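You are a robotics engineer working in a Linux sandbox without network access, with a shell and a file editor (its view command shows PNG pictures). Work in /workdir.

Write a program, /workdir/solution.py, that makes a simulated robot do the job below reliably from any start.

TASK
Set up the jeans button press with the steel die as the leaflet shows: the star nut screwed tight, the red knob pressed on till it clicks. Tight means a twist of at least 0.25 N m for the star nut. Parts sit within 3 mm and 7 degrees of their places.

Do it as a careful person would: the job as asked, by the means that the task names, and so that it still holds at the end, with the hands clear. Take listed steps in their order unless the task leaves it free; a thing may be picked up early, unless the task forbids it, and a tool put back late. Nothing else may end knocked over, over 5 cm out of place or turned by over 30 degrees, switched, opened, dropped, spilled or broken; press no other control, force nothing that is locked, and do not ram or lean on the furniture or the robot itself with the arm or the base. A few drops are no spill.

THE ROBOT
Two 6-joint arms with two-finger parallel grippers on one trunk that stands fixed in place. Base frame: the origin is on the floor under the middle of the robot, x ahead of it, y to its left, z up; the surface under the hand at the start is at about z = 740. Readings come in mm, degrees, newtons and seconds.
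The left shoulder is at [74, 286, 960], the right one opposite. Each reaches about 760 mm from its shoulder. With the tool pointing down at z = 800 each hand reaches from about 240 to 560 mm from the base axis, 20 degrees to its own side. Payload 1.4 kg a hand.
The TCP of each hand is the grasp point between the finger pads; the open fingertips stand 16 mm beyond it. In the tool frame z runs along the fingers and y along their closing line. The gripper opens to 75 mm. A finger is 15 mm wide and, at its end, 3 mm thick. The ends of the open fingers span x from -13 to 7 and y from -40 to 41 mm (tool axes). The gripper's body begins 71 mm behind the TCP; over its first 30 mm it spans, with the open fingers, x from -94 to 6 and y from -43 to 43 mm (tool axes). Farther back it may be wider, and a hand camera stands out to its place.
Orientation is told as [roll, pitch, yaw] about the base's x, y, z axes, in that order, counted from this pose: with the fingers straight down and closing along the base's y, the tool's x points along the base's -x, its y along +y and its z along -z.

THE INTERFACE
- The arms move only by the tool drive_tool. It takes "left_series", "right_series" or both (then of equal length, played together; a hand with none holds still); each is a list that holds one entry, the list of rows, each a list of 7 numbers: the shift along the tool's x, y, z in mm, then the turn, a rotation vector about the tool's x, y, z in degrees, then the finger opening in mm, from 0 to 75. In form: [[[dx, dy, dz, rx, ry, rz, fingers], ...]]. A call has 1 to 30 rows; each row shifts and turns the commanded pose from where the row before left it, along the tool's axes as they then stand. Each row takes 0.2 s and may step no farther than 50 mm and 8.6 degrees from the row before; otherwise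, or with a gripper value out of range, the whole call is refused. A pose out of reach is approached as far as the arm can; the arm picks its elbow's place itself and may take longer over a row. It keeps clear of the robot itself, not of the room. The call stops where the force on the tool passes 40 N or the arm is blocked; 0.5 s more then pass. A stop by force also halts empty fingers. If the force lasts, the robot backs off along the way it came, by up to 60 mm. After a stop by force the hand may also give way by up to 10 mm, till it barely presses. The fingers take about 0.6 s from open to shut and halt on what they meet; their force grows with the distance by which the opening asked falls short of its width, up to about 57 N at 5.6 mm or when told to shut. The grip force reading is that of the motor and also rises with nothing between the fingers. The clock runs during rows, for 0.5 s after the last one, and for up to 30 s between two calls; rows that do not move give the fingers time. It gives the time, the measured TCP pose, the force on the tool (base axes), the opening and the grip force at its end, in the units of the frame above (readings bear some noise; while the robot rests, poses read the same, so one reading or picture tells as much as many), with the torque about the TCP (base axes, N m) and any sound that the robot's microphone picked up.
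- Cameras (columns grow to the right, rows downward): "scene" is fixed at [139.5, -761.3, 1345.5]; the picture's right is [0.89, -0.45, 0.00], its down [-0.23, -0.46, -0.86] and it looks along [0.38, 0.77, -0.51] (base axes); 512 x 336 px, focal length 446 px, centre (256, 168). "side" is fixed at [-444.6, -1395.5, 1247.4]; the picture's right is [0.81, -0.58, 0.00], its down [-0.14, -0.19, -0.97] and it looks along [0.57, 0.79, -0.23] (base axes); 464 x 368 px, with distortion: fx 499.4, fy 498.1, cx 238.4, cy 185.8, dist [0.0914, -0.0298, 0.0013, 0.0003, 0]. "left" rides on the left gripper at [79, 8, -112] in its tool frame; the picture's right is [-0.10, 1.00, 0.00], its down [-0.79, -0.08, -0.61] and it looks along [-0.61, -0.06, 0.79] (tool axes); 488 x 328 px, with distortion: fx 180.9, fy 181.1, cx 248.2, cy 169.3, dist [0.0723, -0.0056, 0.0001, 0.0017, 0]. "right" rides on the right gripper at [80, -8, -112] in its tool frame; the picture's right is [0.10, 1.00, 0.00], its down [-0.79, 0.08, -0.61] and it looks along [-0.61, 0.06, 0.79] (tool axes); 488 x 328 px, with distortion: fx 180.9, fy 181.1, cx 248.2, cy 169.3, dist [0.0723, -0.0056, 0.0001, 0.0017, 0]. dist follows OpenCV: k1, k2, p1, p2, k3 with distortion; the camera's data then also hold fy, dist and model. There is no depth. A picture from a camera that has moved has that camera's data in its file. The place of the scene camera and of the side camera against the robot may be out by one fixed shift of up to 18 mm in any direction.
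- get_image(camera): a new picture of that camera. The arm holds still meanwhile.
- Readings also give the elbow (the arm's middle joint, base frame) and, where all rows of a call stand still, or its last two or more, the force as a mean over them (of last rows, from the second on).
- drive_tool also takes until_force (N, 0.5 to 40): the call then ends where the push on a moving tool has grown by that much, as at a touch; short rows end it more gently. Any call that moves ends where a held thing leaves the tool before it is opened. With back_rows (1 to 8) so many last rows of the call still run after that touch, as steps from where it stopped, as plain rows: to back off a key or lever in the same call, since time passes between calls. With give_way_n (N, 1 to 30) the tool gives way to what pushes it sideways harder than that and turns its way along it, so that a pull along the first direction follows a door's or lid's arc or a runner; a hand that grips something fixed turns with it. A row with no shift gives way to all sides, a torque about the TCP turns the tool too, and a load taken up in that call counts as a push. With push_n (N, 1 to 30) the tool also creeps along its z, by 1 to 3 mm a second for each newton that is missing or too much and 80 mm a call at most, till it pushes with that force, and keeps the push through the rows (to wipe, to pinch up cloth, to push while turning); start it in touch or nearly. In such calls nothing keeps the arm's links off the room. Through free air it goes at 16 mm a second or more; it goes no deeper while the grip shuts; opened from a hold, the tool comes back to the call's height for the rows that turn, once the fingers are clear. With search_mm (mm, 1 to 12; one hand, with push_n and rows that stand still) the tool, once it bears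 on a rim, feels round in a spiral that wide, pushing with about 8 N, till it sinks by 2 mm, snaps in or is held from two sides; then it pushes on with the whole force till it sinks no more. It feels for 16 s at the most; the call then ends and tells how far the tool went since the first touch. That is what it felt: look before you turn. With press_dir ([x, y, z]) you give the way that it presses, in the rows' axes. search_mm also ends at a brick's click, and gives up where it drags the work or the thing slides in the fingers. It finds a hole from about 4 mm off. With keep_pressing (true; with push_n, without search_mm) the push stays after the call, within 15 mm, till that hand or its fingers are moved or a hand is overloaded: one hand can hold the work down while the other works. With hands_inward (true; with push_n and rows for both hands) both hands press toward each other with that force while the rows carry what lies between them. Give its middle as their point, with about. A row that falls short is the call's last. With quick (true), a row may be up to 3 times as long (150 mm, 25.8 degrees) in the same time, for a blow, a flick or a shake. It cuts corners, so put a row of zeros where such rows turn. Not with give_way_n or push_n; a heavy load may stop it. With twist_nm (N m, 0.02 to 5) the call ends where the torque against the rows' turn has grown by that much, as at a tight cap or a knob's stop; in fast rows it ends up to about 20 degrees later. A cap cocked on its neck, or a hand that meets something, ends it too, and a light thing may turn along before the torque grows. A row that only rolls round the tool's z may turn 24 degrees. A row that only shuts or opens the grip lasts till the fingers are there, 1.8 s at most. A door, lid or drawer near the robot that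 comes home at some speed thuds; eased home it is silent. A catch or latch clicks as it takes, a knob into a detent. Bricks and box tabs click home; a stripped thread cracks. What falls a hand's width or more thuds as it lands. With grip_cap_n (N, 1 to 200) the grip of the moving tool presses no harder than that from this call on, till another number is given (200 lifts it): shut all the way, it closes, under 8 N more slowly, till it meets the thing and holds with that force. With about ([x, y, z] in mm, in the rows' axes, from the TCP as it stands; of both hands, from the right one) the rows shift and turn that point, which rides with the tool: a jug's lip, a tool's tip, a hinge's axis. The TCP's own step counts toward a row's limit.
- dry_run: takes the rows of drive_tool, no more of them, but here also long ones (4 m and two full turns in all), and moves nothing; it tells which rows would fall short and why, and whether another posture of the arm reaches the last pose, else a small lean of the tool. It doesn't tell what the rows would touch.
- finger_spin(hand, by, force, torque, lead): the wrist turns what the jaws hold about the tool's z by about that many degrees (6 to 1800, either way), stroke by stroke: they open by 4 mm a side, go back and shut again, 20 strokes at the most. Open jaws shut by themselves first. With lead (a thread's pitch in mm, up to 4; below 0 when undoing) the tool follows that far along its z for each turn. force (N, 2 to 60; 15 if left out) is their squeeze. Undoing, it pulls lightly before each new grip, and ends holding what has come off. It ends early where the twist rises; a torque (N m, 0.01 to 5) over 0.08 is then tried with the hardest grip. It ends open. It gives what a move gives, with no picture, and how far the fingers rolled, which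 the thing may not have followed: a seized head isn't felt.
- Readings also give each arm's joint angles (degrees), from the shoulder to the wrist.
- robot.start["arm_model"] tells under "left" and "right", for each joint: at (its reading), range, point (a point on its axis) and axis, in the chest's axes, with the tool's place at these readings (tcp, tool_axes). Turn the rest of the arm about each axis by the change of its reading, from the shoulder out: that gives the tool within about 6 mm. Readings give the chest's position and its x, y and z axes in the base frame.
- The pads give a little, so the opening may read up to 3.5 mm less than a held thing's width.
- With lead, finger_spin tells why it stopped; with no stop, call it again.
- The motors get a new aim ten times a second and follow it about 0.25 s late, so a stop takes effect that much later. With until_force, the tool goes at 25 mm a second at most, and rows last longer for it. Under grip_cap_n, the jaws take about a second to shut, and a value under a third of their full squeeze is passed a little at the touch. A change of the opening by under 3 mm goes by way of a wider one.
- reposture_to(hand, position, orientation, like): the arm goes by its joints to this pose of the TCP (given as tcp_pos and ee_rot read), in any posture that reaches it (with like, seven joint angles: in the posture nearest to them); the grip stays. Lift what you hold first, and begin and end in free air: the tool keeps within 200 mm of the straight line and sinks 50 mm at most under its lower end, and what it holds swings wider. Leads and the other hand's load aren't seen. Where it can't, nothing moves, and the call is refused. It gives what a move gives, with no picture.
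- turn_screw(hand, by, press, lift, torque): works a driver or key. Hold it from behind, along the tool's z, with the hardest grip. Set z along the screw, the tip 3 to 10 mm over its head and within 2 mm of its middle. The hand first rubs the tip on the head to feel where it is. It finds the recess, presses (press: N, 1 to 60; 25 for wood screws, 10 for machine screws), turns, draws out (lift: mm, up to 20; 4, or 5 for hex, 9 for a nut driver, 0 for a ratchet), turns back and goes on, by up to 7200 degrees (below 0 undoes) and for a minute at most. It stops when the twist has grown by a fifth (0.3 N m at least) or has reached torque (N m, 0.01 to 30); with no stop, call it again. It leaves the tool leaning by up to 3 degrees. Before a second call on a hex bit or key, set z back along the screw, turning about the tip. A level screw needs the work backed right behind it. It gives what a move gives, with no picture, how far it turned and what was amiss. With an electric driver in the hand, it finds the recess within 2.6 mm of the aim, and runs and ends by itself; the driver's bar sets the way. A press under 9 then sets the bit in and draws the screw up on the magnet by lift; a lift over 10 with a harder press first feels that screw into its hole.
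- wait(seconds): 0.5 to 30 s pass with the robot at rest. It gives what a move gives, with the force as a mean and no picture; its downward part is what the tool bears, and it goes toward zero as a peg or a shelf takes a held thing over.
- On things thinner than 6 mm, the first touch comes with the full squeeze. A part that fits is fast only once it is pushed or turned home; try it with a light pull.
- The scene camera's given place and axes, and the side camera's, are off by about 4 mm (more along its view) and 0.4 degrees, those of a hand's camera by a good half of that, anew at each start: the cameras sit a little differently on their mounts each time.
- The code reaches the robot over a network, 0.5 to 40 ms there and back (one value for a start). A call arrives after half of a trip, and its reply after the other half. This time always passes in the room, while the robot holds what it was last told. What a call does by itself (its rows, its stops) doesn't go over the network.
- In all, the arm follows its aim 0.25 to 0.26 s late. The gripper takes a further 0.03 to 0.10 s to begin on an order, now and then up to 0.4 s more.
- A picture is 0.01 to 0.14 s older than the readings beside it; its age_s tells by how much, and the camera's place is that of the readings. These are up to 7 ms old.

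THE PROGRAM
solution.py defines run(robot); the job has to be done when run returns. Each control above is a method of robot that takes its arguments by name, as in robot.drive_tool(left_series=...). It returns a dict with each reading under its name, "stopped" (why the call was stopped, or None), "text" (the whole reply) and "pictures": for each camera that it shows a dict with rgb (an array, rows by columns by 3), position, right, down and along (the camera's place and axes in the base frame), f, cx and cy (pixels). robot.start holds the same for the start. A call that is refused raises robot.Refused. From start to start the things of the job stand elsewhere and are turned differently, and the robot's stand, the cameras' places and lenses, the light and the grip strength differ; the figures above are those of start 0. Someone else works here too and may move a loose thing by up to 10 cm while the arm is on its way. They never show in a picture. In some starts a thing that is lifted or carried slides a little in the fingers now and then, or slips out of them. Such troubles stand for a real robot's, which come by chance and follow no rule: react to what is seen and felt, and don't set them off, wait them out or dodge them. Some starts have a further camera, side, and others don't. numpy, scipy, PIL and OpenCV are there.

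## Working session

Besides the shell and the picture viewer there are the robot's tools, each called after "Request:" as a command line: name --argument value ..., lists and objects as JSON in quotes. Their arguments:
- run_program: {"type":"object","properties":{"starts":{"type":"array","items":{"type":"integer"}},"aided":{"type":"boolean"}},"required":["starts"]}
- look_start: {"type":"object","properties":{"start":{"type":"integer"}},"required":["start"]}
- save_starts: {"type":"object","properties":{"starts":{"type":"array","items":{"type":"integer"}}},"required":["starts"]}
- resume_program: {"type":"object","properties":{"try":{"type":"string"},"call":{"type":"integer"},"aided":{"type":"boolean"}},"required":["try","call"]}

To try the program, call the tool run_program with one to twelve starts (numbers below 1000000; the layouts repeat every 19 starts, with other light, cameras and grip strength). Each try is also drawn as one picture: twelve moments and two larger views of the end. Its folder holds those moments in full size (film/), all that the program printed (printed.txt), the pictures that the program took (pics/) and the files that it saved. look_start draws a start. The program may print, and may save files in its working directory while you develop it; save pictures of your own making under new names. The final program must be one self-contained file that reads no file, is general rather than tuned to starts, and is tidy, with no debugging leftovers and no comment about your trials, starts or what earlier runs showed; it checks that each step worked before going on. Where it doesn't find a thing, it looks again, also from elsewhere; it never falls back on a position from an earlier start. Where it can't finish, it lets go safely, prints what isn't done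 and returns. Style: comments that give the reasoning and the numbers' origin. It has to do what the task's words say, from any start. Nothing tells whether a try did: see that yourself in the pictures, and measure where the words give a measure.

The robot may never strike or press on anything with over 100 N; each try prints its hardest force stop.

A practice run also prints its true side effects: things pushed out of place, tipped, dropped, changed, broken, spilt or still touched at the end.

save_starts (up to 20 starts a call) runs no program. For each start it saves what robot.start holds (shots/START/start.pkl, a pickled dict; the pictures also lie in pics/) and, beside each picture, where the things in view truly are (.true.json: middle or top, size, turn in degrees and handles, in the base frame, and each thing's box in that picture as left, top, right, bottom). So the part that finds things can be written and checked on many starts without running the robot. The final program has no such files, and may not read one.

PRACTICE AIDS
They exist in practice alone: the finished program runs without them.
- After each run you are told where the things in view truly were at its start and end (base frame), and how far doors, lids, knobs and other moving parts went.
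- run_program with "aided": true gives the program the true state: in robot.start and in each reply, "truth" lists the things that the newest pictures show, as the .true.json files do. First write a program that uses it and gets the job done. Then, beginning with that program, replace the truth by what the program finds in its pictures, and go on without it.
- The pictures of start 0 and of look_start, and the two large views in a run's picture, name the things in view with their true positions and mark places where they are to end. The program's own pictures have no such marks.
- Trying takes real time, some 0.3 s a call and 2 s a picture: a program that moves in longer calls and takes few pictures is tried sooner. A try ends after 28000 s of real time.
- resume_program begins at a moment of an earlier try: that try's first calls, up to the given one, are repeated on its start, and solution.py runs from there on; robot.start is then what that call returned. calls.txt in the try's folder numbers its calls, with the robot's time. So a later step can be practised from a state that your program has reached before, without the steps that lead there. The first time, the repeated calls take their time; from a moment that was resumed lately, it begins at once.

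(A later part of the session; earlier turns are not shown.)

```bash
cd /workdir && sed -n 636,1130p solution.py
```

```text
        _, points, axes = self.forward(q)
        return np.c_[cross(axes, point - points), axes].T


# ----------------------------------------------------------------------------------------------
# What is known, and how well. One Kalman filter holds the arms' errors, the cameras' mounts and
# the places of all things, so that each picture improves all of them together. Its frame is the
# base frame made level with the table.
# ----------------------------------------------------------------------------------------------
class Belief:
    def __init__(self):
        self.x = np.zeros(0)
        self.P = np.zeros((0, 0))

    def add(self, count):
        self.x, self.P = np.pad(self.x, (0, count)), np.pad(self.P, (0, count))
        return slice(len(self.x) - count, len(self.x))

    def reset(self, where, covariance, mean=0.0):
        self.x[where] = mean
        self.P[where] = self.P[:, where] = 0
        self.P[where, where] = covariance

    def fade(self, where, keep, covariance):
        """Let a passing error be partly forgotten, toward its usual spread."""
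        self.x[where] *= keep
        self.P[where] *= keep
        self.P[:, where] *= keep
        self.P[where, where] += (1 - keep ** 2) * covariance


class Frame:
    """An uncertain pose, fixed in the room or riding on a parent (an arm or another frame)."""

    def __init__(self, belief, T, covariance, parent=None):
        self.belief, self.where = belief, belief.add(6)
        self.put(T, covariance, parent)

    def put(self, T, covariance, parent=None):
        self.guess, self.parent = T, parent
        self.belief.reset(self.where, covariance)

    def copy(self, other):
        """Stay where another frame is now, and share its errors."""
        T, J = other.locate()
        shared = J @ self.belief.P
        self.put(T, 0.0)
        self.belief.P[self.where], self.belief.P[:, self.where] = shared, shared.T
        self.belief.P[self.where, self.where] = shared @ J.T

    def loosen(self, covariance):
        self.belief.P[self.where, self.where] += covariance

    @property
    def local(self):
        return twisted(self.guess, self.belief.x[self.where])

    @property
    def pose(self):
        return self.local if self.parent is None else self.parent.pose @ self.local

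    def locate(self):
        """The pose in the room, and its twist for a unit change of each unknown."""
        outer, J = (np.eye(4), np.zeros((6, len(self.belief.x)))) if self.parent is None else self.parent.locate()
        T = outer @ self.local
        J = carried(T[:3, 3] - outer[:3, 3]) @ J
        J[:, self.where] = both(outer[:3, :3])
        return T, J


class Thing(Frame):
    def __init__(self, belief, name, T, covariance):
        super().__init__(belief, T, covariance)
        self.name, self.shape = name, SHAPES[name]
        self.misses = 0     # pictures that should have shown it since the last one that did

    @property
    def middle(self):
        return apply(self.pose, self.shape.middle)


# ----------------------------------------------------------------------------------------------
# One arm: its readings, its errors and its body.
# ----------------------------------------------------------------------------------------------
# The joints act as springs (N m per radian), from the force readings while pressing on the table.
JOINT_STIFFNESS = np.array([80.0, 80.0, 80.0, 10.0, 10.0, 10.0])
# True against read joint angles, from a bundle adjustment of hand-camera pictures: mean and spread
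# of the offsets (degrees), flex (degrees per N m of weight) and play to either side (degrees).
OFFSET_MEAN = np.array([0.0, 0.0, 0.15, -0.2, 0.0, 0.0])
OFFSET_SPREAD = np.array([0.4, 0.6, 0.6, 3.0, 2.0, 3.5])
FLEX = np.array([0.0, 0.07, 0.0, 0.35, 0.27, 0.0])
PLAY = np.array([0.1, 0.0, 0.0, 0.16, 0.12, 0.0])

# One finger, triangulated from its camera at several openings: (x, y outward from the pad, z) in
# the tool's axes. It is a wedge with a straight edge on the camera's side and a web behind.
FINGER_SECTIONS = np.array([[[6.5, 0, 15], [6.5, 2.4, 15], [-3.5, 2, 15], [-3.5, 0, 15]],
                            [[6.5, 1, -13], [6.5, 7.6, -13], [-29, 6, -13], [-29, 1, -13]],
                            [[6.5, 3, -56], [6.5, 25, -56], [-70, 25, -56], [-70, 3, -56]]])
# The finger's edges that its own camera sees against the table, and how many points to try on each.
FINGER_EDGES = [([6.34, 2.9, 13], [6.27, 7.57, -13], 10), ([6.27, 7.57, -13], [6.41, 23.13, -50.5], 16),
                ([-49.4, 2.16, -35], [-8.1, -0.5, 10], 16), ([7, 0.8, 12.6], [7, 1.6, 12.6], 2)]
FINGER_PLANES = [ConvexHull(FINGER_SECTIONS[i:i + 2].reshape(-1, 3)).equations for i in (0, 1)]
PALM = Shape(DARK).box(102, 100, -100, -56, -43.5).lathe([(33, -200), (33, -100)], -44).done()
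SHELF = Shape(DARK).box(260, 830, 790, 865, 25).done()      # the arms stand on it
TIP_SPHERES = 24        # the first rows of Arm.hand_spheres lie on the last 20 mm of the fingers


class Arm:
    def __init__(self, belief, name, start):
        self.belief, self.name = belief, name
        self.side = 1 if name == "left" else -1
        self.linkage = Linkage(start["arm_model"][name], np.array(start["chest position"], float), self.side)
        self.offsets, self.footing, self.passing = belief.add(6), belief.add(6), belief.add(6)
        self.held, self.width = None, 0.0       # the part in the fingers, and how wide it is there
        self.swivel_play = 0.0
        self.q = self.linkage.joints(self._told(start))
        self.read(start)
        # Where the joints should be, what they were told (ahead of that under load), and the fingers.
        self.aim, self.told, self.jaws = self.q, self.q, 75.0
        self.adrift = False     # whether a stop has left `told` inexact
        belief.reset(self.offsets, np.diag(OFFSET_SPREAD ** 2), OFFSET_MEAN)
        belief.reset(self.footing, spread([4, 4, 4], [0.3, 0.6, 0.4]), [0, -1, -2, 0, -0.85 * DEG, 0])
        belief.reset(self.passing, self.PASSING)
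        # The fingertips are only millimetres off although the wrist is degrees off: at the start's
        # posture the offsets turn the hand about its TCP.
        self.pivot = self.linkage.jacobian(self.q, self._told(start)[:3, 3])[:3] * DEG
        # The mount is the one the robot tells, give or take 1.3 mm, and 3.5 mm along its view.
        told = inverse(self._told(start)) @ Picture(name, start["pictures"][name]).told
        self.mount = pose([79.5, 7.8 * self.side, -112.0], told[:3, :3])
        self.told_shift = self._told(start)[:3, :3] @ (told - self.mount)[:3, 3]
        axes = both(self.mount[:3, :3])
        self.camera = Frame(belief, self.mount, axes @ spread([1.3, 1.3, 3.5], 0.2) @ axes.T, self)

    PASSING = spread(0.6, 0.13)     # what the error model leaves unexplained at a posture

    def _told(self, readings):
        turn = Rotation.from_euler("xyz", readings[self.name + "_ee_rot"], degrees=True).as_matrix()
        return pose(readings[self.name + "_tcp_pos"], turn @ FINGERS_DOWN)

    def read(self, readings):
        self.opening = float(readings[self.name + "_opening"])
        self.force = np.array(readings[self.name + "_force"], float)
        self.torque = np.array(readings[self.name + "_ft_torque"], float)
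        self._moved_to(self.linkage.joints(self._told(readings)))

    def read_picture(self, picture):
        """The camera's told place is a finer reading of the joints than the TCP's."""
        self._moved_to(self.linkage.joints(shifted(picture.told, -self.told_shift) @ inverse(self.mount)))

    def _moved_to(self, q):
        step, self.q = q - self.q, q
        # No weight loads the swivel, so its play trails behind each move.
        self.swivel_play = float(np.clip(self.swivel_play - step[0], -PLAY[0], PLAY[0]))
        self.belief.fade(self.passing, math.exp(-math.sqrt(norm(step) / 25)), self.PASSING)

    def _joint_errors(self, q):
        T, points, axes = self.linkage.forward(q)
        # Rough masses (kg) of the upper arm, forearm, wrist and hand, and the joints that bear them.
        centres = [(points[..., i, :] + points[..., i + 1, :]) / 2 for i in (1, 2, 3)]
        centres.append(T[..., :3, 3] + T[..., :3, :3] @ np.array([-44, 0, -110.0]))
        load = sum(9.81e-3 * mass * dots(cross(centre[..., None, :] - points, -EZ), axes) * (np.arange(6) <= last)
                   for centre, mass, last in zip(centres, (1.2, 0.85, 0.46, 1.0), (1, 2, 3, 5)))
        return self.belief.x[self.offsets] + FLEX * load + PLAY * np.tanh(load / 0.1)

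    def _footing(self):
        x = self.belief.x
        R = rot(x[self.footing][3:])
        return pose(self.linkage.foot - R @ self.linkage.foot + x[self.footing][:3] - self.pivot @ x[self.offsets], R)

    def _true(self):
        q = self.q + self._joint_errors(self.q)
        q[0] += self.swivel_play
        return q, twisted(self._footing() @ self.linkage.forward(q)[0], self.belief.x[self.passing])

    @property
    def pose(self):
        """Where the tool truly is."""
        return self._true()[1]

    def locate(self):
        q, T = self._true()
        J = np.zeros((6, len(self.belief.x)))
        J[:, self.offsets] = self.linkage.jacobian(q, apply(inverse(self._footing()), T[:3, 3])) * DEG
        J[:3, self.offsets] -= self.pivot
        J[:, self.footing] = carried(T[:3, 3] - self.linkage.foot)
        J[:, self.passing] = np.eye(6)
        return T, J

    def joints_for(self, T):
        """The joint readings at which the tool truly has the poses T (..., 4, 4)."""
        q = self.linkage.joints(inverse(self._footing()) @ T)
        return q - self._joint_errors(q)

    def pose_at(self, q):
        return self._footing() @ self.linkage.forward(q + self._joint_errors(q))[0]

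    def give(self, q, lifts):
        """How far (degrees) the joints give at q when the hand lifts with (point in the tool's
        axes, newtons) pairs."""
        T, points, axes = self.linkage.forward(q)
        give = np.zeros_like(q)
        for point, force in lifts:
            lever = (T[..., :3, :3] @ point + T[..., :3, 3])[..., None, :] - points
            give += cross(axes, lever)[..., 2] / 1000 * force / JOINT_STIFFNESS / DEG
        return give

    def hand_spheres(self, opening):
        """(x, y, z, radius) rows that cover the hand, in the tool's axes."""
        tip, knee, root = FINGER_SECTIONS
        sections = [tip + share * (knee - tip) for share in (0, 0.33, 0.67)]
        sections += [knee + share * (root - knee) for share in (0, 0.25, 0.5, 0.75, 1)]
        finger = [[*p, 1] for section in sections for p in section]
        finger += [[*(section[1] + section[2]) / 2, 1] for section in sections[3:]]
        finger += [[x, 17, -63, 8] for x in (0, -22, -44, -66, -88)] + [[-88, 0, -63, 8]]
        rows = [[x, s * (y + opening / 2), z, r] for x, y, z, r in finger for s in (1, -1)]
        rows += [[x, y, -80, 21] for x in (-13, -44, -76) for y in (-27, 0, 27)]
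        rows += [[-80, 0, -108, 20], [-44, 0, -115, 36], [-44, 0, -145, 36], [-44, 0, -175, 38]]
        rows += [[x, 6 * self.side, -122, 8] for x in (5, 25, 45, 62)] + [[86.5, 8 * self.side, -121, 17]]
        return np.array(rows, float)

    def link_spheres(self, q):
        """Centres (..., 10, 3) and radii that cover the arm behind the hand."""
        _, p, axes = self.linkage.forward(q + self.belief.x[self.offsets])
        shoulder, elbow, knuckle, wrist = (p[..., i, :] for i in (1, 2, 3, 4))
        centres = [wrist + 50 * self.side * axes[..., 4, :]]
        centres += [knuckle + share * (elbow - knuckle) for share in (0, 0.2, 0.4, 0.6, 0.8, 1)]
        centres += [elbow + share * (shoulder - elbow) for share in (0.3, 0.6, 0.9)]
        return apply(self._footing(), np.stack(centres, -2)), np.array([42, 48, 42, 45, 52, 60, 60, 45, 45, 55.0])

    def spheres(self, q, opening=None):
        """Centres and radii for the hand and the arm at the joint readings q (..., 6)."""
        T, hand = self.pose_at(q), self.hand_spheres(self.opening if opening is None else opening)
        links, radii = self.link_spheres(q)
        centres = hand[:, :3] @ np.swapaxes(T[..., :3, :3], -1, -2) + T[..., None, :3, 3]
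        return np.concatenate([centres, links], -2), np.r_[hand[:, 3], radii]


class Screen:
    """An arm as it stood when a picture was taken, for what it hides there."""

    def __init__(self, arm, own_camera):
        self.into_tool, self.opening = inverse(arm.pose), arm.opening
        self.centres, self.radii = arm.link_spheres(arm.q)
        self.margin = 0.6 if own_camera else 1.5

    def hides(self, points, eye):
        sight = eye - points
        share = (dots(self.centres - points[:, None], sight[:, None]) / dots(sight, sight)[:, None]).clip(0, 1)
        miss = np.linalg.norm(points[:, None] + share[..., None] * sight[:, None] - self.centres, axis=2)
        points, eye = apply(self.into_tool, points), apply(self.into_tool, eye)
        hidden = (miss < self.radii).any(1) | PALM.hides(points, eye, self.margin)
        for side in (1, -1):
            start, end = (p * [1, side, 1] - EY * self.opening / 2 for p in (points, eye))
            for planes in FINGER_PLANES:
                outside = start @ planes[:, :3].T + planes[:, 3] - self.margin
                rate = (end - start) @ planes[:, :3].T
                t = -outside / np.where(np.abs(rate) < 1e-9, 1e-9, rate)
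                hidden |= np.where(rate < 0, t, 0).max(1).clip(0) < np.where(rate >= 0, t, 1).min(1).clip(None, 1)
        return hidden


# ----------------------------------------------------------------------------------------------
# Following the things from picture to picture.
# ----------------------------------------------------------------------------------------------
# The order in which things are fitted: the surest first, as each narrows the search for the next.
FIT_ORDER = ["base", "head", "block", "riser", "knob", "nut", "ring", "spring", "ram", "die"]
ALBUM_SIZE = 40


def fit_outline(picture, start, prior, points, normals, paints):
    """Move an outline (own axes) from the pose `start` (camera axes), known up to the twist
    covariance `prior`, onto the picture's edges. Gives the pose, the information matrix and
    gradient that the edges hold about it, and the share of the outline that lies on edges."""
    def traced(twist):
        T = twisted(start, twist)
        P, N = apply(T, points), normals @ T[:3, :3].T
        pixels, outward, scale = picture.trace(P, N)
        pixels = pixels.clip(0, picture.size - 1)
        return T, pixels, outward, np.c_[N, cross(P - T[:3, 3], N)] * scale[:, None]

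    def likeliest(H, g):
        return prior @ np.linalg.solve(np.eye(6) + H @ prior, g)

    twist = np.zeros(6)
    _, _, outward, J = traced(twist)
    doubt = math.sqrt(2 * dots(J @ prior, J).mean())
    if doubt > 1.0:
        # Too unsure to take the nearest edge: try whole shifts first, and with them several
        # amounts of the one other motion that bends the outline most.
        shift = np.linalg.lstsq(outward, J, rcond=None)[0]
        rest = J - outward @ shift
        variances, axes = np.linalg.eigh(prior)
        root = axes * np.sqrt(variances.clip(0))
        _, sizes, ways = np.linalg.svd(rest @ root, full_matrices=False)
        steps = min(4, int(1.5 * sizes[0] / math.sqrt(len(J))))
        span, thin, trials = int(min(3.5 * doubt + 1, FRAME - 1)), max(1, len(J) // 70), []
        for amount in np.linspace(-2.7, 2.7, 2 * steps + 1) if steps else [0.0]:
            bent = root @ ways[0] * amount
            bent[:3] -= np.linalg.lstsq(shift[:, :3], shift @ bent, rcond=None)[0]
            _, pixels, normal, _ = traced(bent)
            offsets = np.arange(-span, span + 1) / doubt
            scores = (picture.shift_scores(pixels[::thin], normal[::thin], paints[::thin], span)
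                      * np.exp(-0.02 * (offsets ** 2 + offsets[:, None] ** 2 + amount ** 2)))
            row, column = np.unravel_index(scores.argmax(), scores.shape)
            trials.append((scores.max(), J @ bent + outward @ [column - span, row - span]))
        twist = likeliest(J.T @ J / 4, J.T @ max(trials, key=lambda trial: trial[0])[1] / 4)
    rounds = [(5, 2.0)] * 2 * (doubt > 5) + [(3, 1.2), (3, 0.8), (2, 0.5), (2, 0.5)]
    for span, width in rounds:
        T, pixels, outward, J = traced(twist)
        offsets, strengths = picture.edges(pixels, outward, paints, span)
        best = (strengths * np.exp(-offsets ** 2 / (8 * width ** 2))).argmax(1)[:, None]
        offset, strength = (np.take_along_axis(a, best, 1)[:, 0] for a in (offsets, strengths))
        support = strength ** 2 / (strength ** 2 + np.where(paints == STEEL, 0.025, 0.04) ** 2)
        support /= 1 + (offset / width) ** 4
        # An edge is good to 0.6 px (steel: 1 px), and points under 2 px apart tell nothing new.
        crowd = np.exp(-dots(pixels - pixels[:, None], pixels - pixels[:, None]) / 2).sum(1)
        weight = support / crowd / np.where(paints == STEEL, 1.0, 0.6) ** 2
        # Blur, shade and the lens shift or swell a whole outline by about 0.15 px; no number of
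        # points makes up for that.
        full = np.c_[J, outward, np.ones(len(J))]
        H, g = full.T @ (full * weight[:, None]), full.T @ (weight * offset)
        shared = np.linalg.solve(H[6:, 6:] + np.eye(3) / 0.15 ** 2, H[6:, :6]).T
        H, g = H[:6, :6] - shared @ H[6:, :6], g[:6] - shared @ g[6:]
        twist = likeliest(H, g + H @ twist)
    return T, H, g, float(support.mean())


class World:
    def __init__(self, start):
        self.belief = Belief()
        self.arms = {name: Arm(self.belief, name, start) for name in ("left", "right")}
        self.cameras = {name: arm.camera for name, arm in self.arms.items()}
        # The scene camera's place is told within a fixed 18 mm, another 4 mm and 0.4 degrees.
        self.cameras["scene"] = Frame(self.belief, Picture("scene", start["pictures"]["scene"]).told, spread(11, 0.45))
        self.things = {}
        self.album = []                     # the newest pictures, to search for things in
        self.spare_frames = [Frame(self.belief, np.eye(4), 0.0) for _ in range(ALBUM_SIZE)]
        self.cloth = cKDTree(np.zeros((0, 3)))      # points on and in the T-shirt
        self.planes = np.array([[0, 0, 1, -TABLE_Z]])       # the table and the wall, facing the room
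        self.floor = np.zeros((1, 3))       # the sides of a polygon that is known to be table

    def other(self, arm):
        return self.arms["right" if arm.name == "left" else "left"]

    def place(self, name, T, covariance, parent=None):
        if name not in self.things:
            self.things[name] = Thing(self.belief, name, T, covariance)
        self.things[name].put(T, covariance, parent)
        return self.things[name]

    def release(self, arm):
        """The held part stays behind where it is now."""
        thing, arm.held = arm.held, None
        thing.put(thing.pose, spread(1.5, 2))
        return thing

    def stamp(self, picture):
        """Note on a new picture where its camera and the arms are."""
        picture.frame = self.cameras[picture.camera]
        picture.pose = picture.first_pose = picture.frame.pose
        picture.screens = [Screen(arm, name == picture.camera) for name, arm in self.arms.items()]
        return picture

    def restamp(self, picture):
        """Bring a picture's pose up to date with what has been learnt."""
        if picture.frame is self.cameras[picture.camera]:
            self.stamp(picture)
        picture.pose = picture.frame.pose

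    def keep(self, picture):
        """Put a new picture into the album, where it can still be learnt from after the arms have moved."""
        if len(self.album) == ALBUM_SIZE:
            self.album.pop(0)
        frame = next(frame for frame in self.spare_frames if all(frame is not old.frame for old in self.album))
        frame.copy(picture.frame)
        picture.frame = frame
        self.album.append(picture)

    def covered(self, points, eye, but=()):
        """Which points (in the room) do the known things hide from an eye?"""
        covered, sight = np.zeros(len(points), bool), unit(points - eye)
        for name, thing in self.things.items():
            T = thing.pose
            off = apply(T, thing.shape.middle) - eye
            near = off @ off - (sight @ off) ** 2 < thing.shape.reach ** 2
            if name not in but and near.any():
                covered[near] |= thing.shape.hides(apply(inverse(T), points[near]), apply(inverse(T), eye), 0.3)
        return covered

    def hidden(self, picture, points, but=()):
        """Which points (in the room) do the arms or the known things hide in the picture?"""
        return picture.screened(points) | self.covered(points, picture.pose[:3, 3], but)

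    def outline(self, picture, name, T):
        """The visible outline (own axes) of a thing at the pose T."""
        eye = picture.pose[:3, 3]
        points, normals, paints = SHAPES[name].outline(apply(inverse(T), eye))
        keep = picture.inside(picture.project(apply(inverse(picture.pose) @ T, points)))
        points, normals, paints = points[keep], normals[keep], paints[keep]
        placed, outward = apply(T, points), normals @ T[:3, :3].T
        sight = unit(placed - eye)
        keep = ~self.hidden(picture, placed - 2.5 * sight, but=[name])
        # In front of the black robot a black part shows no edge.
        if SHAPES[name].paint == DARK and len(points):
            keep &= ~(picture.screened(placed + outward + 300 * sight) & (paints == DARK))
        if name == "head" and "base" in self.things and len(points):       # blue on blue differs only in shade
            into = inverse(self.things["base"].pose)
            backed = SHAPES["base"].hides(apply(into, placed + outward + 300 * sight), apply(into, eye))
            paints = np.where(backed & (paints == BLUE), STEEL, paints)
        return points[keep], normals[keep], paints[keep]

    def relative(self, camera, frame):
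        """A frame's pose in a camera's axes, and its twist there for each unknown."""
        (C, JC), (T, JT) = camera.locate(), frame.locate()
        return inverse(C) @ T, both(C[:3, :3].T) @ (JT - carried(T[:3, 3] - C[:3, 3]) @ JC)

    def measure(self, picture, frame, outline, least):
        """Fit an outline and, if at least the share `least` of it is found, learn from it."""
        belief, camera = self.belief, picture.frame
        start, A = self.relative(camera, frame)
        prior = A @ belief.P @ A.T
        found, H, g, share = fit_outline(picture, start, prior, *outline)
        surprise = twist_between(start, found)
        if surprise @ np.linalg.solve(prior + spread(0.15, 0.05), surprise) > 40:
            return 0.0
        if norm(surprise[3:]) > 3 * DEG and isinstance(frame, Thing) and frame.name == "base":
            least = max(least, 0.55)        # the base cannot turn, so this would upset the arm's offsets
        if share >= least:
            before = belief.x.copy()
            for _ in range(3 if norm(surprise[:3]) > 3 else 1):
                now, A = self.relative(camera, frame)
                gain = belief.P @ A.T @ np.linalg.inv(np.eye(6) + H @ A @ belief.P @ A.T)
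                belief.x = before + gain @ (g + H @ (twist_between(now, found) + A @ (belief.x - before)))
            P = belief.P - gain @ H @ A @ belief.P
            belief.P = (P + P.T) / 2
            self.restamp(picture)
        return share

    def measure_mount(self, picture):
        """Find how a hand's camera sits on its mount from the outline of the open fingers."""
        arm = self.arms[picture.camera]
        points, tangents = [], []
        for side in (1, -1):
            for a, b, count in FINGER_EDGES:
                a, b = ((np.array(p) + EY * arm.opening / 2) * [1, side, 1] for p in (a, b))
                points += list(a + (b - a) * np.linspace(0.1, 0.9, count)[:, None])
                tangents += [(b - a) * side] * count
        points = np.array(points)
        normals = unit(cross(np.array(tangents), points - arm.mount[:3, 3]))
        return self.measure(picture, arm, (points, normals, np.full(len(points), DARK)), 0.5)

    def digest(self, picture, names=FIT_ORDER, learn=True):
        """Learn from every known thing in view. Gives, for each that should show, the share of
        its outline that was found."""
        self.restamp(picture)
        shares = {}
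        for name in sorted((n for n in names if n in self.things), key=lambda n: self.things[n].parent is not None):
            thing = self.things[name]
            outline = self.outline(picture, name, thing.pose)
            size = thing.shape.reach * picture.focal[0] / norm(thing.middle - picture.pose[:3, 3])
            if len(outline[0]) >= 15 and size > 6:
                share = self.measure(picture, thing, outline, least_share(name) if learn else math.inf)
                shares[name] = share
                if learn and share >= least_share(name):
                    picture.learnt.add(name)
                if learn and thing.parent is None and name != "base":
                    # A loose thing creeps a little, and a poor fit may mean that its place is wrong.
                    doubt = 0.1 if share >= least_share(name) else 0.8
                    thing.loosen(spread([doubt, doubt, 0], [0, 0, doubt]))
                    thing.misses = 0 if share >= least_share(name) else thing.misses + (share < 0.6 * least_share(name))
        return shares

    def clearance(self, centres, radii, but=()):
        """Distance from spheres (..., n, 3) to the room and the things in it, up to 40 mm."""
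        flat, radii = centres.reshape(-1, 3), np.broadcast_to(radii, centres.shape[:-1]).ravel()
        fixed = [*(flat @ self.planes[:, :3].T + self.planes[:, 3]).T, SHELF.distance(flat),
                 self.cloth.query(flat, distance_upper_bound=100)[0]]
        room = np.minimum(np.min(fixed, 0) - radii, 40.0)
        for name, thing in self.things.items():
            if name not in but:
                near = np.linalg.norm(flat - thing.middle, axis=1) < thing.shape.reach + radii + 40
                if near.any():
                    gap = thing.shape.distance(apply(inverse(thing.pose), flat[near])) - radii[near]
                    room[near] = np.minimum(room[near], gap)
        return room.reshape(centres.shape[:-1])

    def arm_clearance(self, arm, centres, radii, other_q=None):
        """Least distance from one arm's spheres (..., n, 3) to the other arm."""
        other = self.other(arm)
        theirs, their_radii = other.spheres(other.q if other_q is None else other_q)
        theirs = theirs.reshape(-1, 3)
        their_radii = np.resize(their_radii, len(theirs))
        flat = centres.reshape(-1, *centres.shape[-2:])
        gaps = [(cdist(c, theirs) - their_radii - radii[:, None]).min() for c in flat]
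        return np.reshape(gaps, centres.shape[:-2])
```

```bash
cd /workdir && sed -n 1130,1590p solution.py
```

```text
        return np.reshape(gaps, centres.shape[:-2])


def least_share(name):
    """How much of an outline must be found for a thing to count as seen. The sides of polished
    steel mirror the table and often do not show at all."""
    return 0.3 if SHAPES[name].paint == STEEL else 0.4


# ----------------------------------------------------------------------------------------------
# Finding things: their paint tells where to try, their outlines tell what is there and how it lies.
# ----------------------------------------------------------------------------------------------
CELL = 5.0      # of the grids that are laid over the table
PROBES = np.r_[np.eye(3), -np.eye(3)] * 10     # round a point, to try how much of it shows
Match = namedtuple("Match", "score name pose")
# A score is the share of an outline that lies on clear edges. In close-ups a right fit has about a
# half or more; chance edges give a wrong one up to about 0.4.
FAIR, SURE = 0.43, 0.52


def best_of(matches):
    return max(matches, key=lambda match: match.score)


def table_grid(centre, radius, cell=CELL):
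    steps = np.arange(-radius, radius + 1, cell)
    x, y = np.meshgrid(centre[0] + steps, centre[1] + steps, indexing="ij")
    return np.stack([x, y, np.full(x.shape, TABLE_Z)], -1)


def on_ground(world, points):
    """Points on the table, raised onto the base plate or the block where these lie under them."""
    points = points.copy()
    for name in {"base", "block"} & set(world.things):
        own = apply(inverse(world.things[name].pose), points)[..., :2]
        for low, high in SHAPES[name].boxes:
            over = ((own > low[:2]) & (own < high[:2])).all(-1) & (low[2] == 0)
            points[over, 2] = np.maximum(points[over, 2], TABLE_Z + high[2])
    return points


def within_reach(world, points):
    """Which points lie past the robot's own shelf and no farther out than a level hand gets?"""
    away = np.min([np.linalg.norm(points - arm.linkage.foot, axis=-1) for arm in world.arms.values()], 0)
    return (points[..., 0] > 170) & (away < 790)


def painted(world, pictures, paint, points):
    """Summed over the pictures that show each point (..., 3): how much it looks like a paint, and
    how many these pictures are."""
    flat = points.reshape(-1, 3)
    total, count = np.zeros((2, len(flat)))
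    for picture in pictures:
        pixels = picture.pixels(flat)
        shown = picture.inside(pixels)
        shown[shown] = ~world.hidden(picture, flat[shown])
        columns, rows = np.rint(pixels[shown]).astype(int).T
        total[shown] += picture.patches(paint)[rows, columns]
        count += shown
    return total.reshape(points.shape[:-1]), count.reshape(points.shape[:-1])


def likely_spots(world, pictures, name, centre, radius, most):
    """Places on the ground above which most pictures show a patch of a thing's paint and size, the
    likeliest first."""
    shape, grid = SHAPES[name], on_ground(world, table_grid(centre, radius))
    likeness = 0.0
    for height in [14.0] + [72.0] * (name == "ram"):        # of a standing ram, the collar shows best
        total, count = painted(world, pictures, shape.paint, grid + EZ * height)
        size = 6.0 if shape.paint == STEEL else shape.reach / 2.5
        patch, surround = (cv2.GaussianBlur(total / (count + 1.5), (0, 0), width / CELL) for width in (size, 3 * size))
        free = (world.clearance(grid + EZ * height, 0.0) > 8) & within_reach(world, grid)
        if "leaflet" in world.things:       # its print is mottled too
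            own = apply(inverse(world.things["leaflet"].pose), grid + EZ * height)
            free &= (own[..., 2] > 20) | (np.abs(own[..., 1]) > SHAPES["leaflet"].high[1] + 20)
        likeness = np.maximum(likeness, (patch - surround) * free)
    spots, enough = [], max(0.02, 0.25 * likeness.max())
    while len(spots) < most and likeness.max() > enough:
        spots.append(grid[np.unravel_index(likeness.argmax(), likeness.shape)])
        likeness[np.linalg.norm((grid - spots[-1])[..., :2], axis=2) < 3 * size] = 0
    return spots


def ways_to_lie(name):
    """Poses of a thing at rest over the origin, in steps that move its ends by about 5 mm."""
    shape, how = SHAPES[name], HANDLING.get(name)
    ways = []
    for rest in how.rests if how else [pose(-shape.middle * [1, 1, 0])]:
        period = 360 / how.turns if how and abs(rest[2, 2]) > 0.99 else 360
        if name == "nut" and period < 360:      # round to the fingers, but its six lobes show
            period = 60
        count = 1 if period == 360 / ROUND else math.ceil(period * DEG * shape.reach / 6)
        ways += [upright((0, 0, 0), period * k / count) @ rest for k in range(count)]
    return ways


def slide_to_fit(world, pictures, name, T, radius):
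    """Slides a thing over the table, up to `radius` from the pose T, to where most of its outline
    lies on edges in the pictures. The score is that share."""
    shifts = table_grid((0, 0), radius, 1.0) * [1, 1, 0]
    total, weights = np.zeros(shifts.shape[:2]), 1.0
    for picture in pictures:
        points, normals, paints = world.outline(picture, name, T)
        if len(points) >= 15:
            into, thin = inverse(picture.pose) @ T, len(points) // 90 + 1
            pixels, outward, scale = picture.trace(apply(into, points[::thin]), normals[::thin] @ into[:3, :3].T)
            middle = apply(T, points.mean(0))
            moves = picture.pixels(middle + shifts) - picture.pixels(middle)
            span = int(min(np.abs(moves).max() + 2, FRAME - 1))
            # A picture's pose may be a pixel out, so each may take the best of its neighbouring shifts.
            scores = picture.shift_scores(pixels, outward, paints[::thin], span)
            scores = 0.6 * scores + 0.4 * cv2.dilate(scores, np.ones((3, 3)))
            weight = math.sqrt(len(points)) * min(scale.mean(), 1.2)
            total += weight * sample(scores, moves + span, cv2.BORDER_CONSTANT)
            weights += weight
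    best = np.unravel_index(total.argmax(), total.shape)
    return Match(total[best] / weights, name, shifted(T, shifts[best]))


def clearest(world, pictures, point, count, but=()):
    """The pictures that show the surroundings of a point largest."""
    probes = point + PROBES

    def size(picture):
        shown = picture.inside(picture.pixels(probes)) & ~world.hidden(picture, probes, but)
        return shown.mean() * picture.focal[0] / norm(point - picture.pose[:3, 3])

    return [picture for picture in sorted(pictures, key=size, reverse=True)[:count] if size(picture) > 0]


def match_at(world, pictures, name, spot):
    """The best fit of a thing that rests near a spot: a few pictures sift the ways in which it
    can lie, and more of them decide between the best."""
    shape = SHAPES[name]
    pictures, radius = clearest(world, pictures, spot + EZ * 14, 8), round(8 + 0.7 * min(shape.reach, 60))
    around = on_ground(world, table_grid(spot, 2 * CELL))
    tries = [shifted(way, [*spot[:2], z]) for way in ways_to_lie(name) for z in np.unique(around[..., 2])]
    rough = sorted((slide_to_fit(world, pictures[:3], name, T, radius) for T in tries), key=lambda match: -match.score)
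    step = 2 / shape.reach / DEG
    fine = [slide_to_fit(world, pictures, name, turned_on_table(match.pose, shape, turn), 6)
            for match in rough[:5] for turn in (-step, 0, step)]
    best = best_of(fine)
    # The spring's plain outline also fits the die's head fairly well.
    return best._replace(score=best.score * (0.9 if name == "spring" else 1.0))


def turned_on_table(T, shape, degrees):
    middle = apply(T, shape.middle)
    return upright(middle, degrees) @ shifted(T, -middle)


def has_room(world, match):
    """A fit that lies partly within another thing has only borrowed that thing's edges."""
    return (world.clearance(apply(match.pose, SHAPES[match.name].points), 0.0) < -1).mean() < 0.1


def search(world, pictures, name, centre, radius):
    """Fits of a thing within `radius` of a centre, the best first."""
    matches = []
    for spot in likely_spots(world, pictures, name, centre, radius, 14 if SHAPES[name].paint == STEEL else 3):
        match = match_at(world, pictures, name, spot)
        if has_room(world, match):
            matches.append(match)
            if match.score > SURE + 0.03:
                break
    matches.sort(key=lambda match: -match.score)
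    return [match for i, match in enumerate(matches)
            if all(norm((match.pose - better.pose)[:3, 3]) > 25 for better in matches[:i])]


def find_leaflet(world):
    """The leaflet stands behind the press and faces it. Only on its true plane do all pictures show
    print at the same points; that gives a first pose, which its outline then improves."""
    base, cell, lean = world.things["base"].middle, 12.0, pose(R=rot(-EY * LEAFLET_SLOPE * DEG))
    sheet = apply(lean, [[x, y, 0] for x in np.linspace(25, 265, 9) for y in np.linspace(-195, 195, 20)])
    heights, layer = np.unique(sheet[:, 2].round(), return_inverse=True)
    grid = table_grid(base, 55 * cell, cell)
    total, count = painted(world, world.album, STEEL, grid[:, :, None] + np.outer(heights, EZ))
    agreed = (total / (count + 2)) ** 2
    feet, best = table_grid(base, 33 * cell, cell).reshape(-1, 3), Match(0.0, "leaflet", None)
    for yaw in range(-100, 101, 4):
        ahead = feet[(feet - base) @ towards(yaw) > np.maximum(60, np.abs((feet - base) @ towards(yaw + 90)))]
        points = ahead[:, None] + apply(upright(-grid[0, 0], yaw), sheet)
        cells = np.rint(points / cell).astype(int).clip(0, len(grid) - 1)
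        scores = agreed[cells[..., 0], cells[..., 1], layer].mean(1)
        if scores.max() > best.score:
            best = Match(scores.max(), "leaflet", upright(ahead[scores.argmax()], yaw) @ lean)
    # Its foot and top tell its turn and distance; then its sides tell its place along the foot.
    for radius, turns, sides in ((25, np.arange(-10, 10.1, 2), [0]), (8, np.arange(-2, 2.1, 0.8), [0]),
                                 (5, [0], range(-72, 73, 8)), (5, (-1, -0.5, 0, 0.5, 1), [0])):
        tries = [turned_on_table(best.pose @ pose(EY * side), SHAPES["leaflet"], turn)
                 for turn in turns for side in sides]
        best = best_of(slide_to_fit(world, world.album, "leaflet", T, radius) for T in tries)
    return best


def find_walls(world):
    """The planes of green walls to either side of the press: beyond such a wall's foot, the table's
    plane looks green."""
    base, away, walls = world.things["base"].pose, np.arange(250, 700, 5), []
    for side in (1, -1):
        strip = apply(base, [[[x, side * y, 0] for x in range(-120, 200, 20)] for y in away])
        total, count = (each.sum(1) for each in painted(world, world.album, GREEN, strip))
        beyond = ((total - 0.4 * count) / (count + 5))[::-1].cumsum()[::-1]
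        if beyond.max() > 1:
            normal = -side * base[:3, 1]
            walls.append(np.r_[normal, away[beyond.argmax()] - normal @ base[:3, 3]])
    return walls


def find_cloth(world):
    """Points on and in the T-shirt: where nearly all pictures show its yellow, in one large heap."""
    grid = table_grid(world.things["base"].middle, 600, 10.0)[:, :, None] + np.outer(np.arange(4, 70, 10), EZ)
    total, count = painted(world, world.album, CLOTH, grid)
    inside = np.cumprod((count >= 2) & (total > 0.6 * count), axis=2).astype(np.uint8)
    heap = cv2.morphologyEx(inside[..., 0], cv2.MORPH_CLOSE, np.ones((7, 7)))       # dark folds leave gaps
    heap = cv2.morphologyEx(heap, cv2.MORPH_OPEN, np.ones((6, 6)))
    inside[..., :2] |= heap[..., None]
    return grid[inside * cv2.dilate(heap, np.ones((5, 5)))[..., None] > 0]


# ----------------------------------------------------------------------------------------------
# Planning: grips, viewpoints and ways through the air. Costs are squared shortfalls from a
# comfortable margin, scaled so that 1 is a mild drawback.
# ----------------------------------------------------------------------------------------------
GAP = 16.0          # how much wider than a part the fingers open for it
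LIFT = 45.0         # how far a part is raised straight up before it travels
HOVER = 24.0        # how far above the first touch a part arrives: the stud, a slide and some sag
CLEAR = TABLE_Z + 108       # above the tallest loose part, the ram, wherever that has been put
CRUISE = CLEAR + 20         # the TCP's least height on its way
BENT = 45.0         # with a straighter elbow than this reading, the arm falls behind in fast moves
PARKED = np.array([-5.0, -5.0, 100.0, 70.0, 90.0, 0.0])     # drawn in before its own shoulder


def shortfall(value, comfortable, scale):
    return (np.maximum(comfortable - value, 0) / scale) ** 2


def grip_costs(world, arm, name, T, others):
    """The cost of each (symmetry, grip) on a part at the pose T. The arm must also reach with the
    part at the poses `others`."""
    how = HANDLING[name]
    holds = how.symmetries[:, None] @ how.tools
    tools = T @ holds
    costs = np.full(tools.shape[:2], np.inf)
    usable = (np.abs(tools[..., 2, 1]) < 0.11) & (tools[..., 2, 2] < 0.1)
    slack = np.min([arm.linkage.slack(arm.joints_for(P @ holds[usable])) for P in [T, *others]], 0)
    costs[usable] = np.where(slack > 3, shortfall(slack, 25, 10), np.inf)
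    for width in np.unique(how.widths):
        which = np.isfinite(costs) & (how.widths == width)
        if not which.any():
            continue
        q = arm.joints_for(tools[which])
        centres, radii = arm.spheres(q, width + GAP)
        room = world.clearance(centres, radii, but=[name])
        own = SHAPES[name].distance(apply(inverse(T), centres.reshape(-1, 3))).reshape(room.shape) - radii
        tips, body = room[:, :TIP_SPHERES].min(1), room[:, TIP_SPHERES:].min(1)
        lean = np.arccos(-tools[which][:, 2, 2].clip(-1, 1)) / DEG
        cost = (shortfall(tips, 6, 3) + shortfall(body, 18, 6) + shortfall(body, 5, 1) + (lean / 40) ** 2
                + ((q[:, 4] - 90) / 50) ** 2 + (q[:, 5] / 100) ** 2)
        costs[which] += np.where((tips > -0.5) & (body > 1) & (own.min(1) > 2), cost, np.inf)
    return costs


def resting_costs(world, arm, name, T):
    return grip_costs(world, arm, name, T, [shifted(T, EZ * LIFT)])


def mouth_of(name):
    """The middle of a part's hole or shank, on its underside, in its own axes."""
    return EX * POST_X / 2 * (name == "head")


def seat_of(world, name):
    base = world.things["base"].pose
    seat = upright(apply(base, SEATS[name].place), yaw_of(base))
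    if name == "knob" and height_in_seat(world, "ram") is not None:     # the ram leans a little on its spring
        seat[:2, 3] = apply(world.things["ram"].pose, EZ * SHAPES["ram"].height)[:2]
    return seat


def height_in_seat(world, name):
    """How far above home a part stands in its hole or on its post; None if it is elsewhere."""
    if name not in world.things or name not in SEATS:
        return None
    thing = world.things[name]
    off = thing.middle - apply(seat_of(world, name), thing.shape.middle)
    inside = norm(off[:2]) < 5 and -6 < off[2] < SEATS[name].stroke + 2 and abs(thing.pose[2, 2]) > 0.96
    return off[2] if inside else None


def seating_costs(world, arm, name):
    seat = seat_of(world, name)
    others = [shifted(seat, EZ * (SEATS[name].stroke + HOVER))]
    if name == "nut":       # it must be turned well into its thread before it can be let go
        others += [seat @ upright((0, 0, 0), turn) for turn in (-45, -90)]
    return grip_costs(world, arm, name, seat, others)


def free_spots(world, name, count=8):
    """Spread-out places on the table with room for a part. They lie among the things that stood
    on the table at the start, so the table is there."""
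    x, y = np.meshgrid(np.arange(290, 561, 15.0), np.arange(-300, 501, 15.0))
    spots = np.c_[x.ravel(), y.ravel(), np.full(x.size, TABLE_Z)]
    spots = spots[(spots[:, :2] @ world.floor[:, :2].T + world.floor[:, 2]).max(1) < 15]
    room = np.min([thing.shape.distance(apply(inverse(thing.pose), spots + EZ * 10))
                   for other, thing in world.things.items() if other != name], 0)
    room = np.minimum(room, world.cloth.query(spots)[0]) - SHAPES[name].reach
    chosen = []
    for i in np.argsort(-room):
        if room[i] > 20 and len(chosen) < count and all(norm(spots[i] - spot) > 70 for spot in chosen):
            chosen.append(spots[i])
    return chosen


class Transfer:
    """One hand takes a part with one grip to its seat or, to grip it anew, to a `stop`."""

    def __init__(self, name, arm, grip, stop):
        self.name, self.arm, self.grip, self.stop = name, arm, grip, stop
        self.width = HANDLING[name].widths[grip]
        self.origin = None      # the tool's pose when the part was taken


def plan_transfer(world, name, shunned=()):
    """The first leg of the cheapest way to bring a part to its seat, with up to four stops on
    the table to turn it over or change hands. Grips like those of `shunned` transfers cost more."""
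    arms, how = list(world.arms.values()), HANDLING[name]

    def best(costs_for):
        return np.concatenate([costs_for(arm).min(0) + how.reluctance / 2 for arm in arms])

    def transfer(choice, stop=None):
        return Transfer(name, arms[choice // len(how.tools)], choice % len(how.tools), stop)

    here = best(lambda arm: resting_costs(world, arm, name, world.things[name].pose))
    for failure in shunned:
        apart = np.arange(len(here)) - arms.index(failure.arm) * len(how.tools) - failure.grip
        here += 3 * np.exp(-(apart / 2) ** 2)
    onward = best(lambda arm: seating_costs(world, arm, name))
    direct = here + onward
    if direct.min() < 14:
        return transfer(direct.argmin())
    stops = [upright(spot, yaw) @ rest for spot in free_spots(world, name) for rest in how.rests
             for yaw in ([0] if how.round and abs(rest[2, 2]) > 0.99 else range(0, 360, 30))]
    # A stop just like the part's present pose would get it nowhere.
    present = world.things[name].pose @ how.symmetries
    stops = [T for T in stops if np.abs((T - present) / [0.3, 0.3, 0.3, 25]).max((1, 2)).min() > 1]
    costs = np.array([best(lambda arm: resting_costs(world, arm, name, T)) for T in stops])
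    if stops:
        for _ in range(4):
            left = (costs + onward).min(1) + 8      # what remains from each stop, and its own risk
            onward = np.minimum(onward, (costs + left[:, None]).min(0))
        total = here + costs + left[:, None]
        if total.min() < direct.min():
            stop, choice = np.unravel_index(total.argmin(), total.shape)
            return transfer(choice, stops[stop])
    if np.isfinite(direct.min()):
        return transfer(direct.argmin())
    raise Stuck(f"no hand can bring the {name} to its place")


def plan_strokes(world):
    """The arm for the strokes on the nut, the yaw at which they begin, the hand's lean and their angle.
    The stud is mostly out of reach for an upright hand, so the leaning hand swings round it."""
    seat, plans = seat_of(world, "nut"), []
    for arm in world.arms.values():
        costs = grip_costs(world, arm, "nut", seat, [shifted(seat, EZ * SEATS["nut"].stroke)])[:, :len(LEANS)]
        # The worst posture along each stroke, and a cost for the many new grips that short strokes need.
        totals = np.array([np.max([np.roll(costs, k, 0) for k in range(steps + 1)], 0) + 60 / steps
                           for steps in range(1, 11)])
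        steps, start, lean = np.unravel_index(totals.argmin(), totals.shape)
        away = norm(arm.pose[:3, 3] - seat[:3, 3]) > 50       # the hand that is there already is preferred
        plans.append((totals.min() + 8 * away, arm, yaw_of(seat) + start * 360 / ROUND, LEANS[lean],
                      (steps + 1) * 360 / ROUND))
    return min(plans, key=lambda plan: plan[0])[1:]


def viewpoints(world, arm, target, distances, slopes, other_q=None):
    """Joint readings from which an arm's camera sees a point past its own fingers, well clear of
    everything; with the camera's places and the postures' costs."""
    axes, sights = [], []
    for bearing in range(0, 360, 15):
        for slope in slopes:
            # The clear part of the picture lies 0 to 25 degrees in front of the tool's z.
            for aside, ahead in ((0, 12), (0, 24), (-35, 20), (35, 20)):
                axes.append(tool_axes(bearing + aside, 90 - slope - ahead))
                sights.append(towards(bearing) * math.cos(slope * DEG) - EZ * math.sin(slope * DEG))
    eyes = (target - np.multiply.outer(distances, sights)).reshape(-1, 3)
    axes = np.tile(axes, (len(distances), 1, 1))
    q = arm.joints_for(poses(eyes - axes @ arm.mount[:3, 3], axes))
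    slack = arm.linkage.slack(q)
    keep = (slack > 5) & (q[:, 2] > BENT) & (q[:, 0] > -25) & (q[:, 0] < 65)       # off the walls and the trunk
    q, eyes, slack = q[keep], eyes[keep], slack[keep]
    centres, radii = arm.spheres(q)
    keep = world.clearance(centres, radii).min(1) > 25
    keep &= (centres[..., 2] - radii).min(1) > CLEAR
    keep &= (centres[:, :-5, 0] - radii[:-5]).min(1) > 110       # the hand stays in front of the trunk
    keep[keep] = world.arm_clearance(arm, centres[keep], radii, other_q) > 40
    cost = shortfall(slack, 15, 15) + ((q[:, 4] - 90) / 120) ** 2 + np.abs(q - arm.q).max(1) / 400
    return q[keep], eyes[keep], cost[keep]


def densified(path, step):
    """A joint path with points no more than `step` degrees apart."""
    legs = [np.linspace(a, b, int(np.abs(b - a).max() / step) + 2)[1:] for a, b in zip(path, path[1:])]
    return np.concatenate([path[:1], *legs])


def raised(arm, T, height, drawn=0.0):
    """Joint readings above the tool pose T, drawn toward the shoulder so as to stay in reach."""
    out = (T[:3, 3] - arm.linkage.foot) * [1, 1, 0]
    rise = max(height - T[2, 3], 0)
    back = np.minimum(drawn + 0.3 * rise + np.arange(0, 200, 5), max(norm(out) - 260, 0))
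    q = arm.joints_for(shifted(T, EZ * rise - np.outer(back, unit(out))))
    q = q[q[:, 2].clip(None, BENT).argmax()]
    q[2] = max(q[2], BENT)
    return arm.linkage.bounded(q, 3)


def route(world, arm, goal):
    """A joint path to `goal` that keeps the arm and its load off everything, or None."""
    held = arm.held
    load = apply(held.local, held.shape.points[::len(held.shape.points) // 50]) if held else np.zeros((0, 3))
    ends = [arm.pose_at(q) for q in (arm.q, goal)]

    def swept(path):
        q = densified(path, 2.0)
        T = arm.pose_at(q)
        centres, radii = arm.spheres(q)
        centres = np.concatenate([centres, load @ np.swapaxes(T[:, :3, :3], 1, 2) + T[:, None, :3, 3]], 1)
        return centres, np.r_[radii, np.ones(len(load))]

    def lowest(path):
        centres, radii = swept(path)
        return (centres[..., 2] - radii).min()

    def is_clear(path):
        centres, radii = swept(path)
        gone = np.r_[0, np.linalg.norm(np.diff(centres[:, :2].mean(1), axis=0), axis=1).cumsum()]
        for room, wanted in ((world.clearance(centres, radii, [held.name] if held else []).min(1), 20),
                             (world.arm_clearance(arm, centres, radii), 30)):
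            # Near its ends the path can be no clearer than the ends themselves.
            if (room + 2 < np.minimum(wanted, np.minimum(room[0] + gone / 8, room[-1] + (gone[-1] - gone) / 8))).any():
                return False
        return True

    near = norm((ends[0] - ends[1])[:2, 3]) < 60
    if near and is_clear([arm.q, goal]) and lowest([arm.q, goal]) > min(lowest([arm.q]), lowest([goal]), CLEAR) - 4:
        return [goal]
    cruise = CRUISE + (held.shape.height if held else 0)
    for extra, drawn in ((0, 0), (25, 0), (50, 0), (80, 0), (130, 0), (80, 80), (190, 0), (130, 160), (240, 160)):
        path = [arm.q, *(raised(arm, T, cruise + extra, drawn) for T in ends), goal]
        if lowest(path[1:3]) > CLEAR and is_clear(path):
            return path[1:]
    return None


# ----------------------------------------------------------------------------------------------
# Moving and looking
# ----------------------------------------------------------------------------------------------
```

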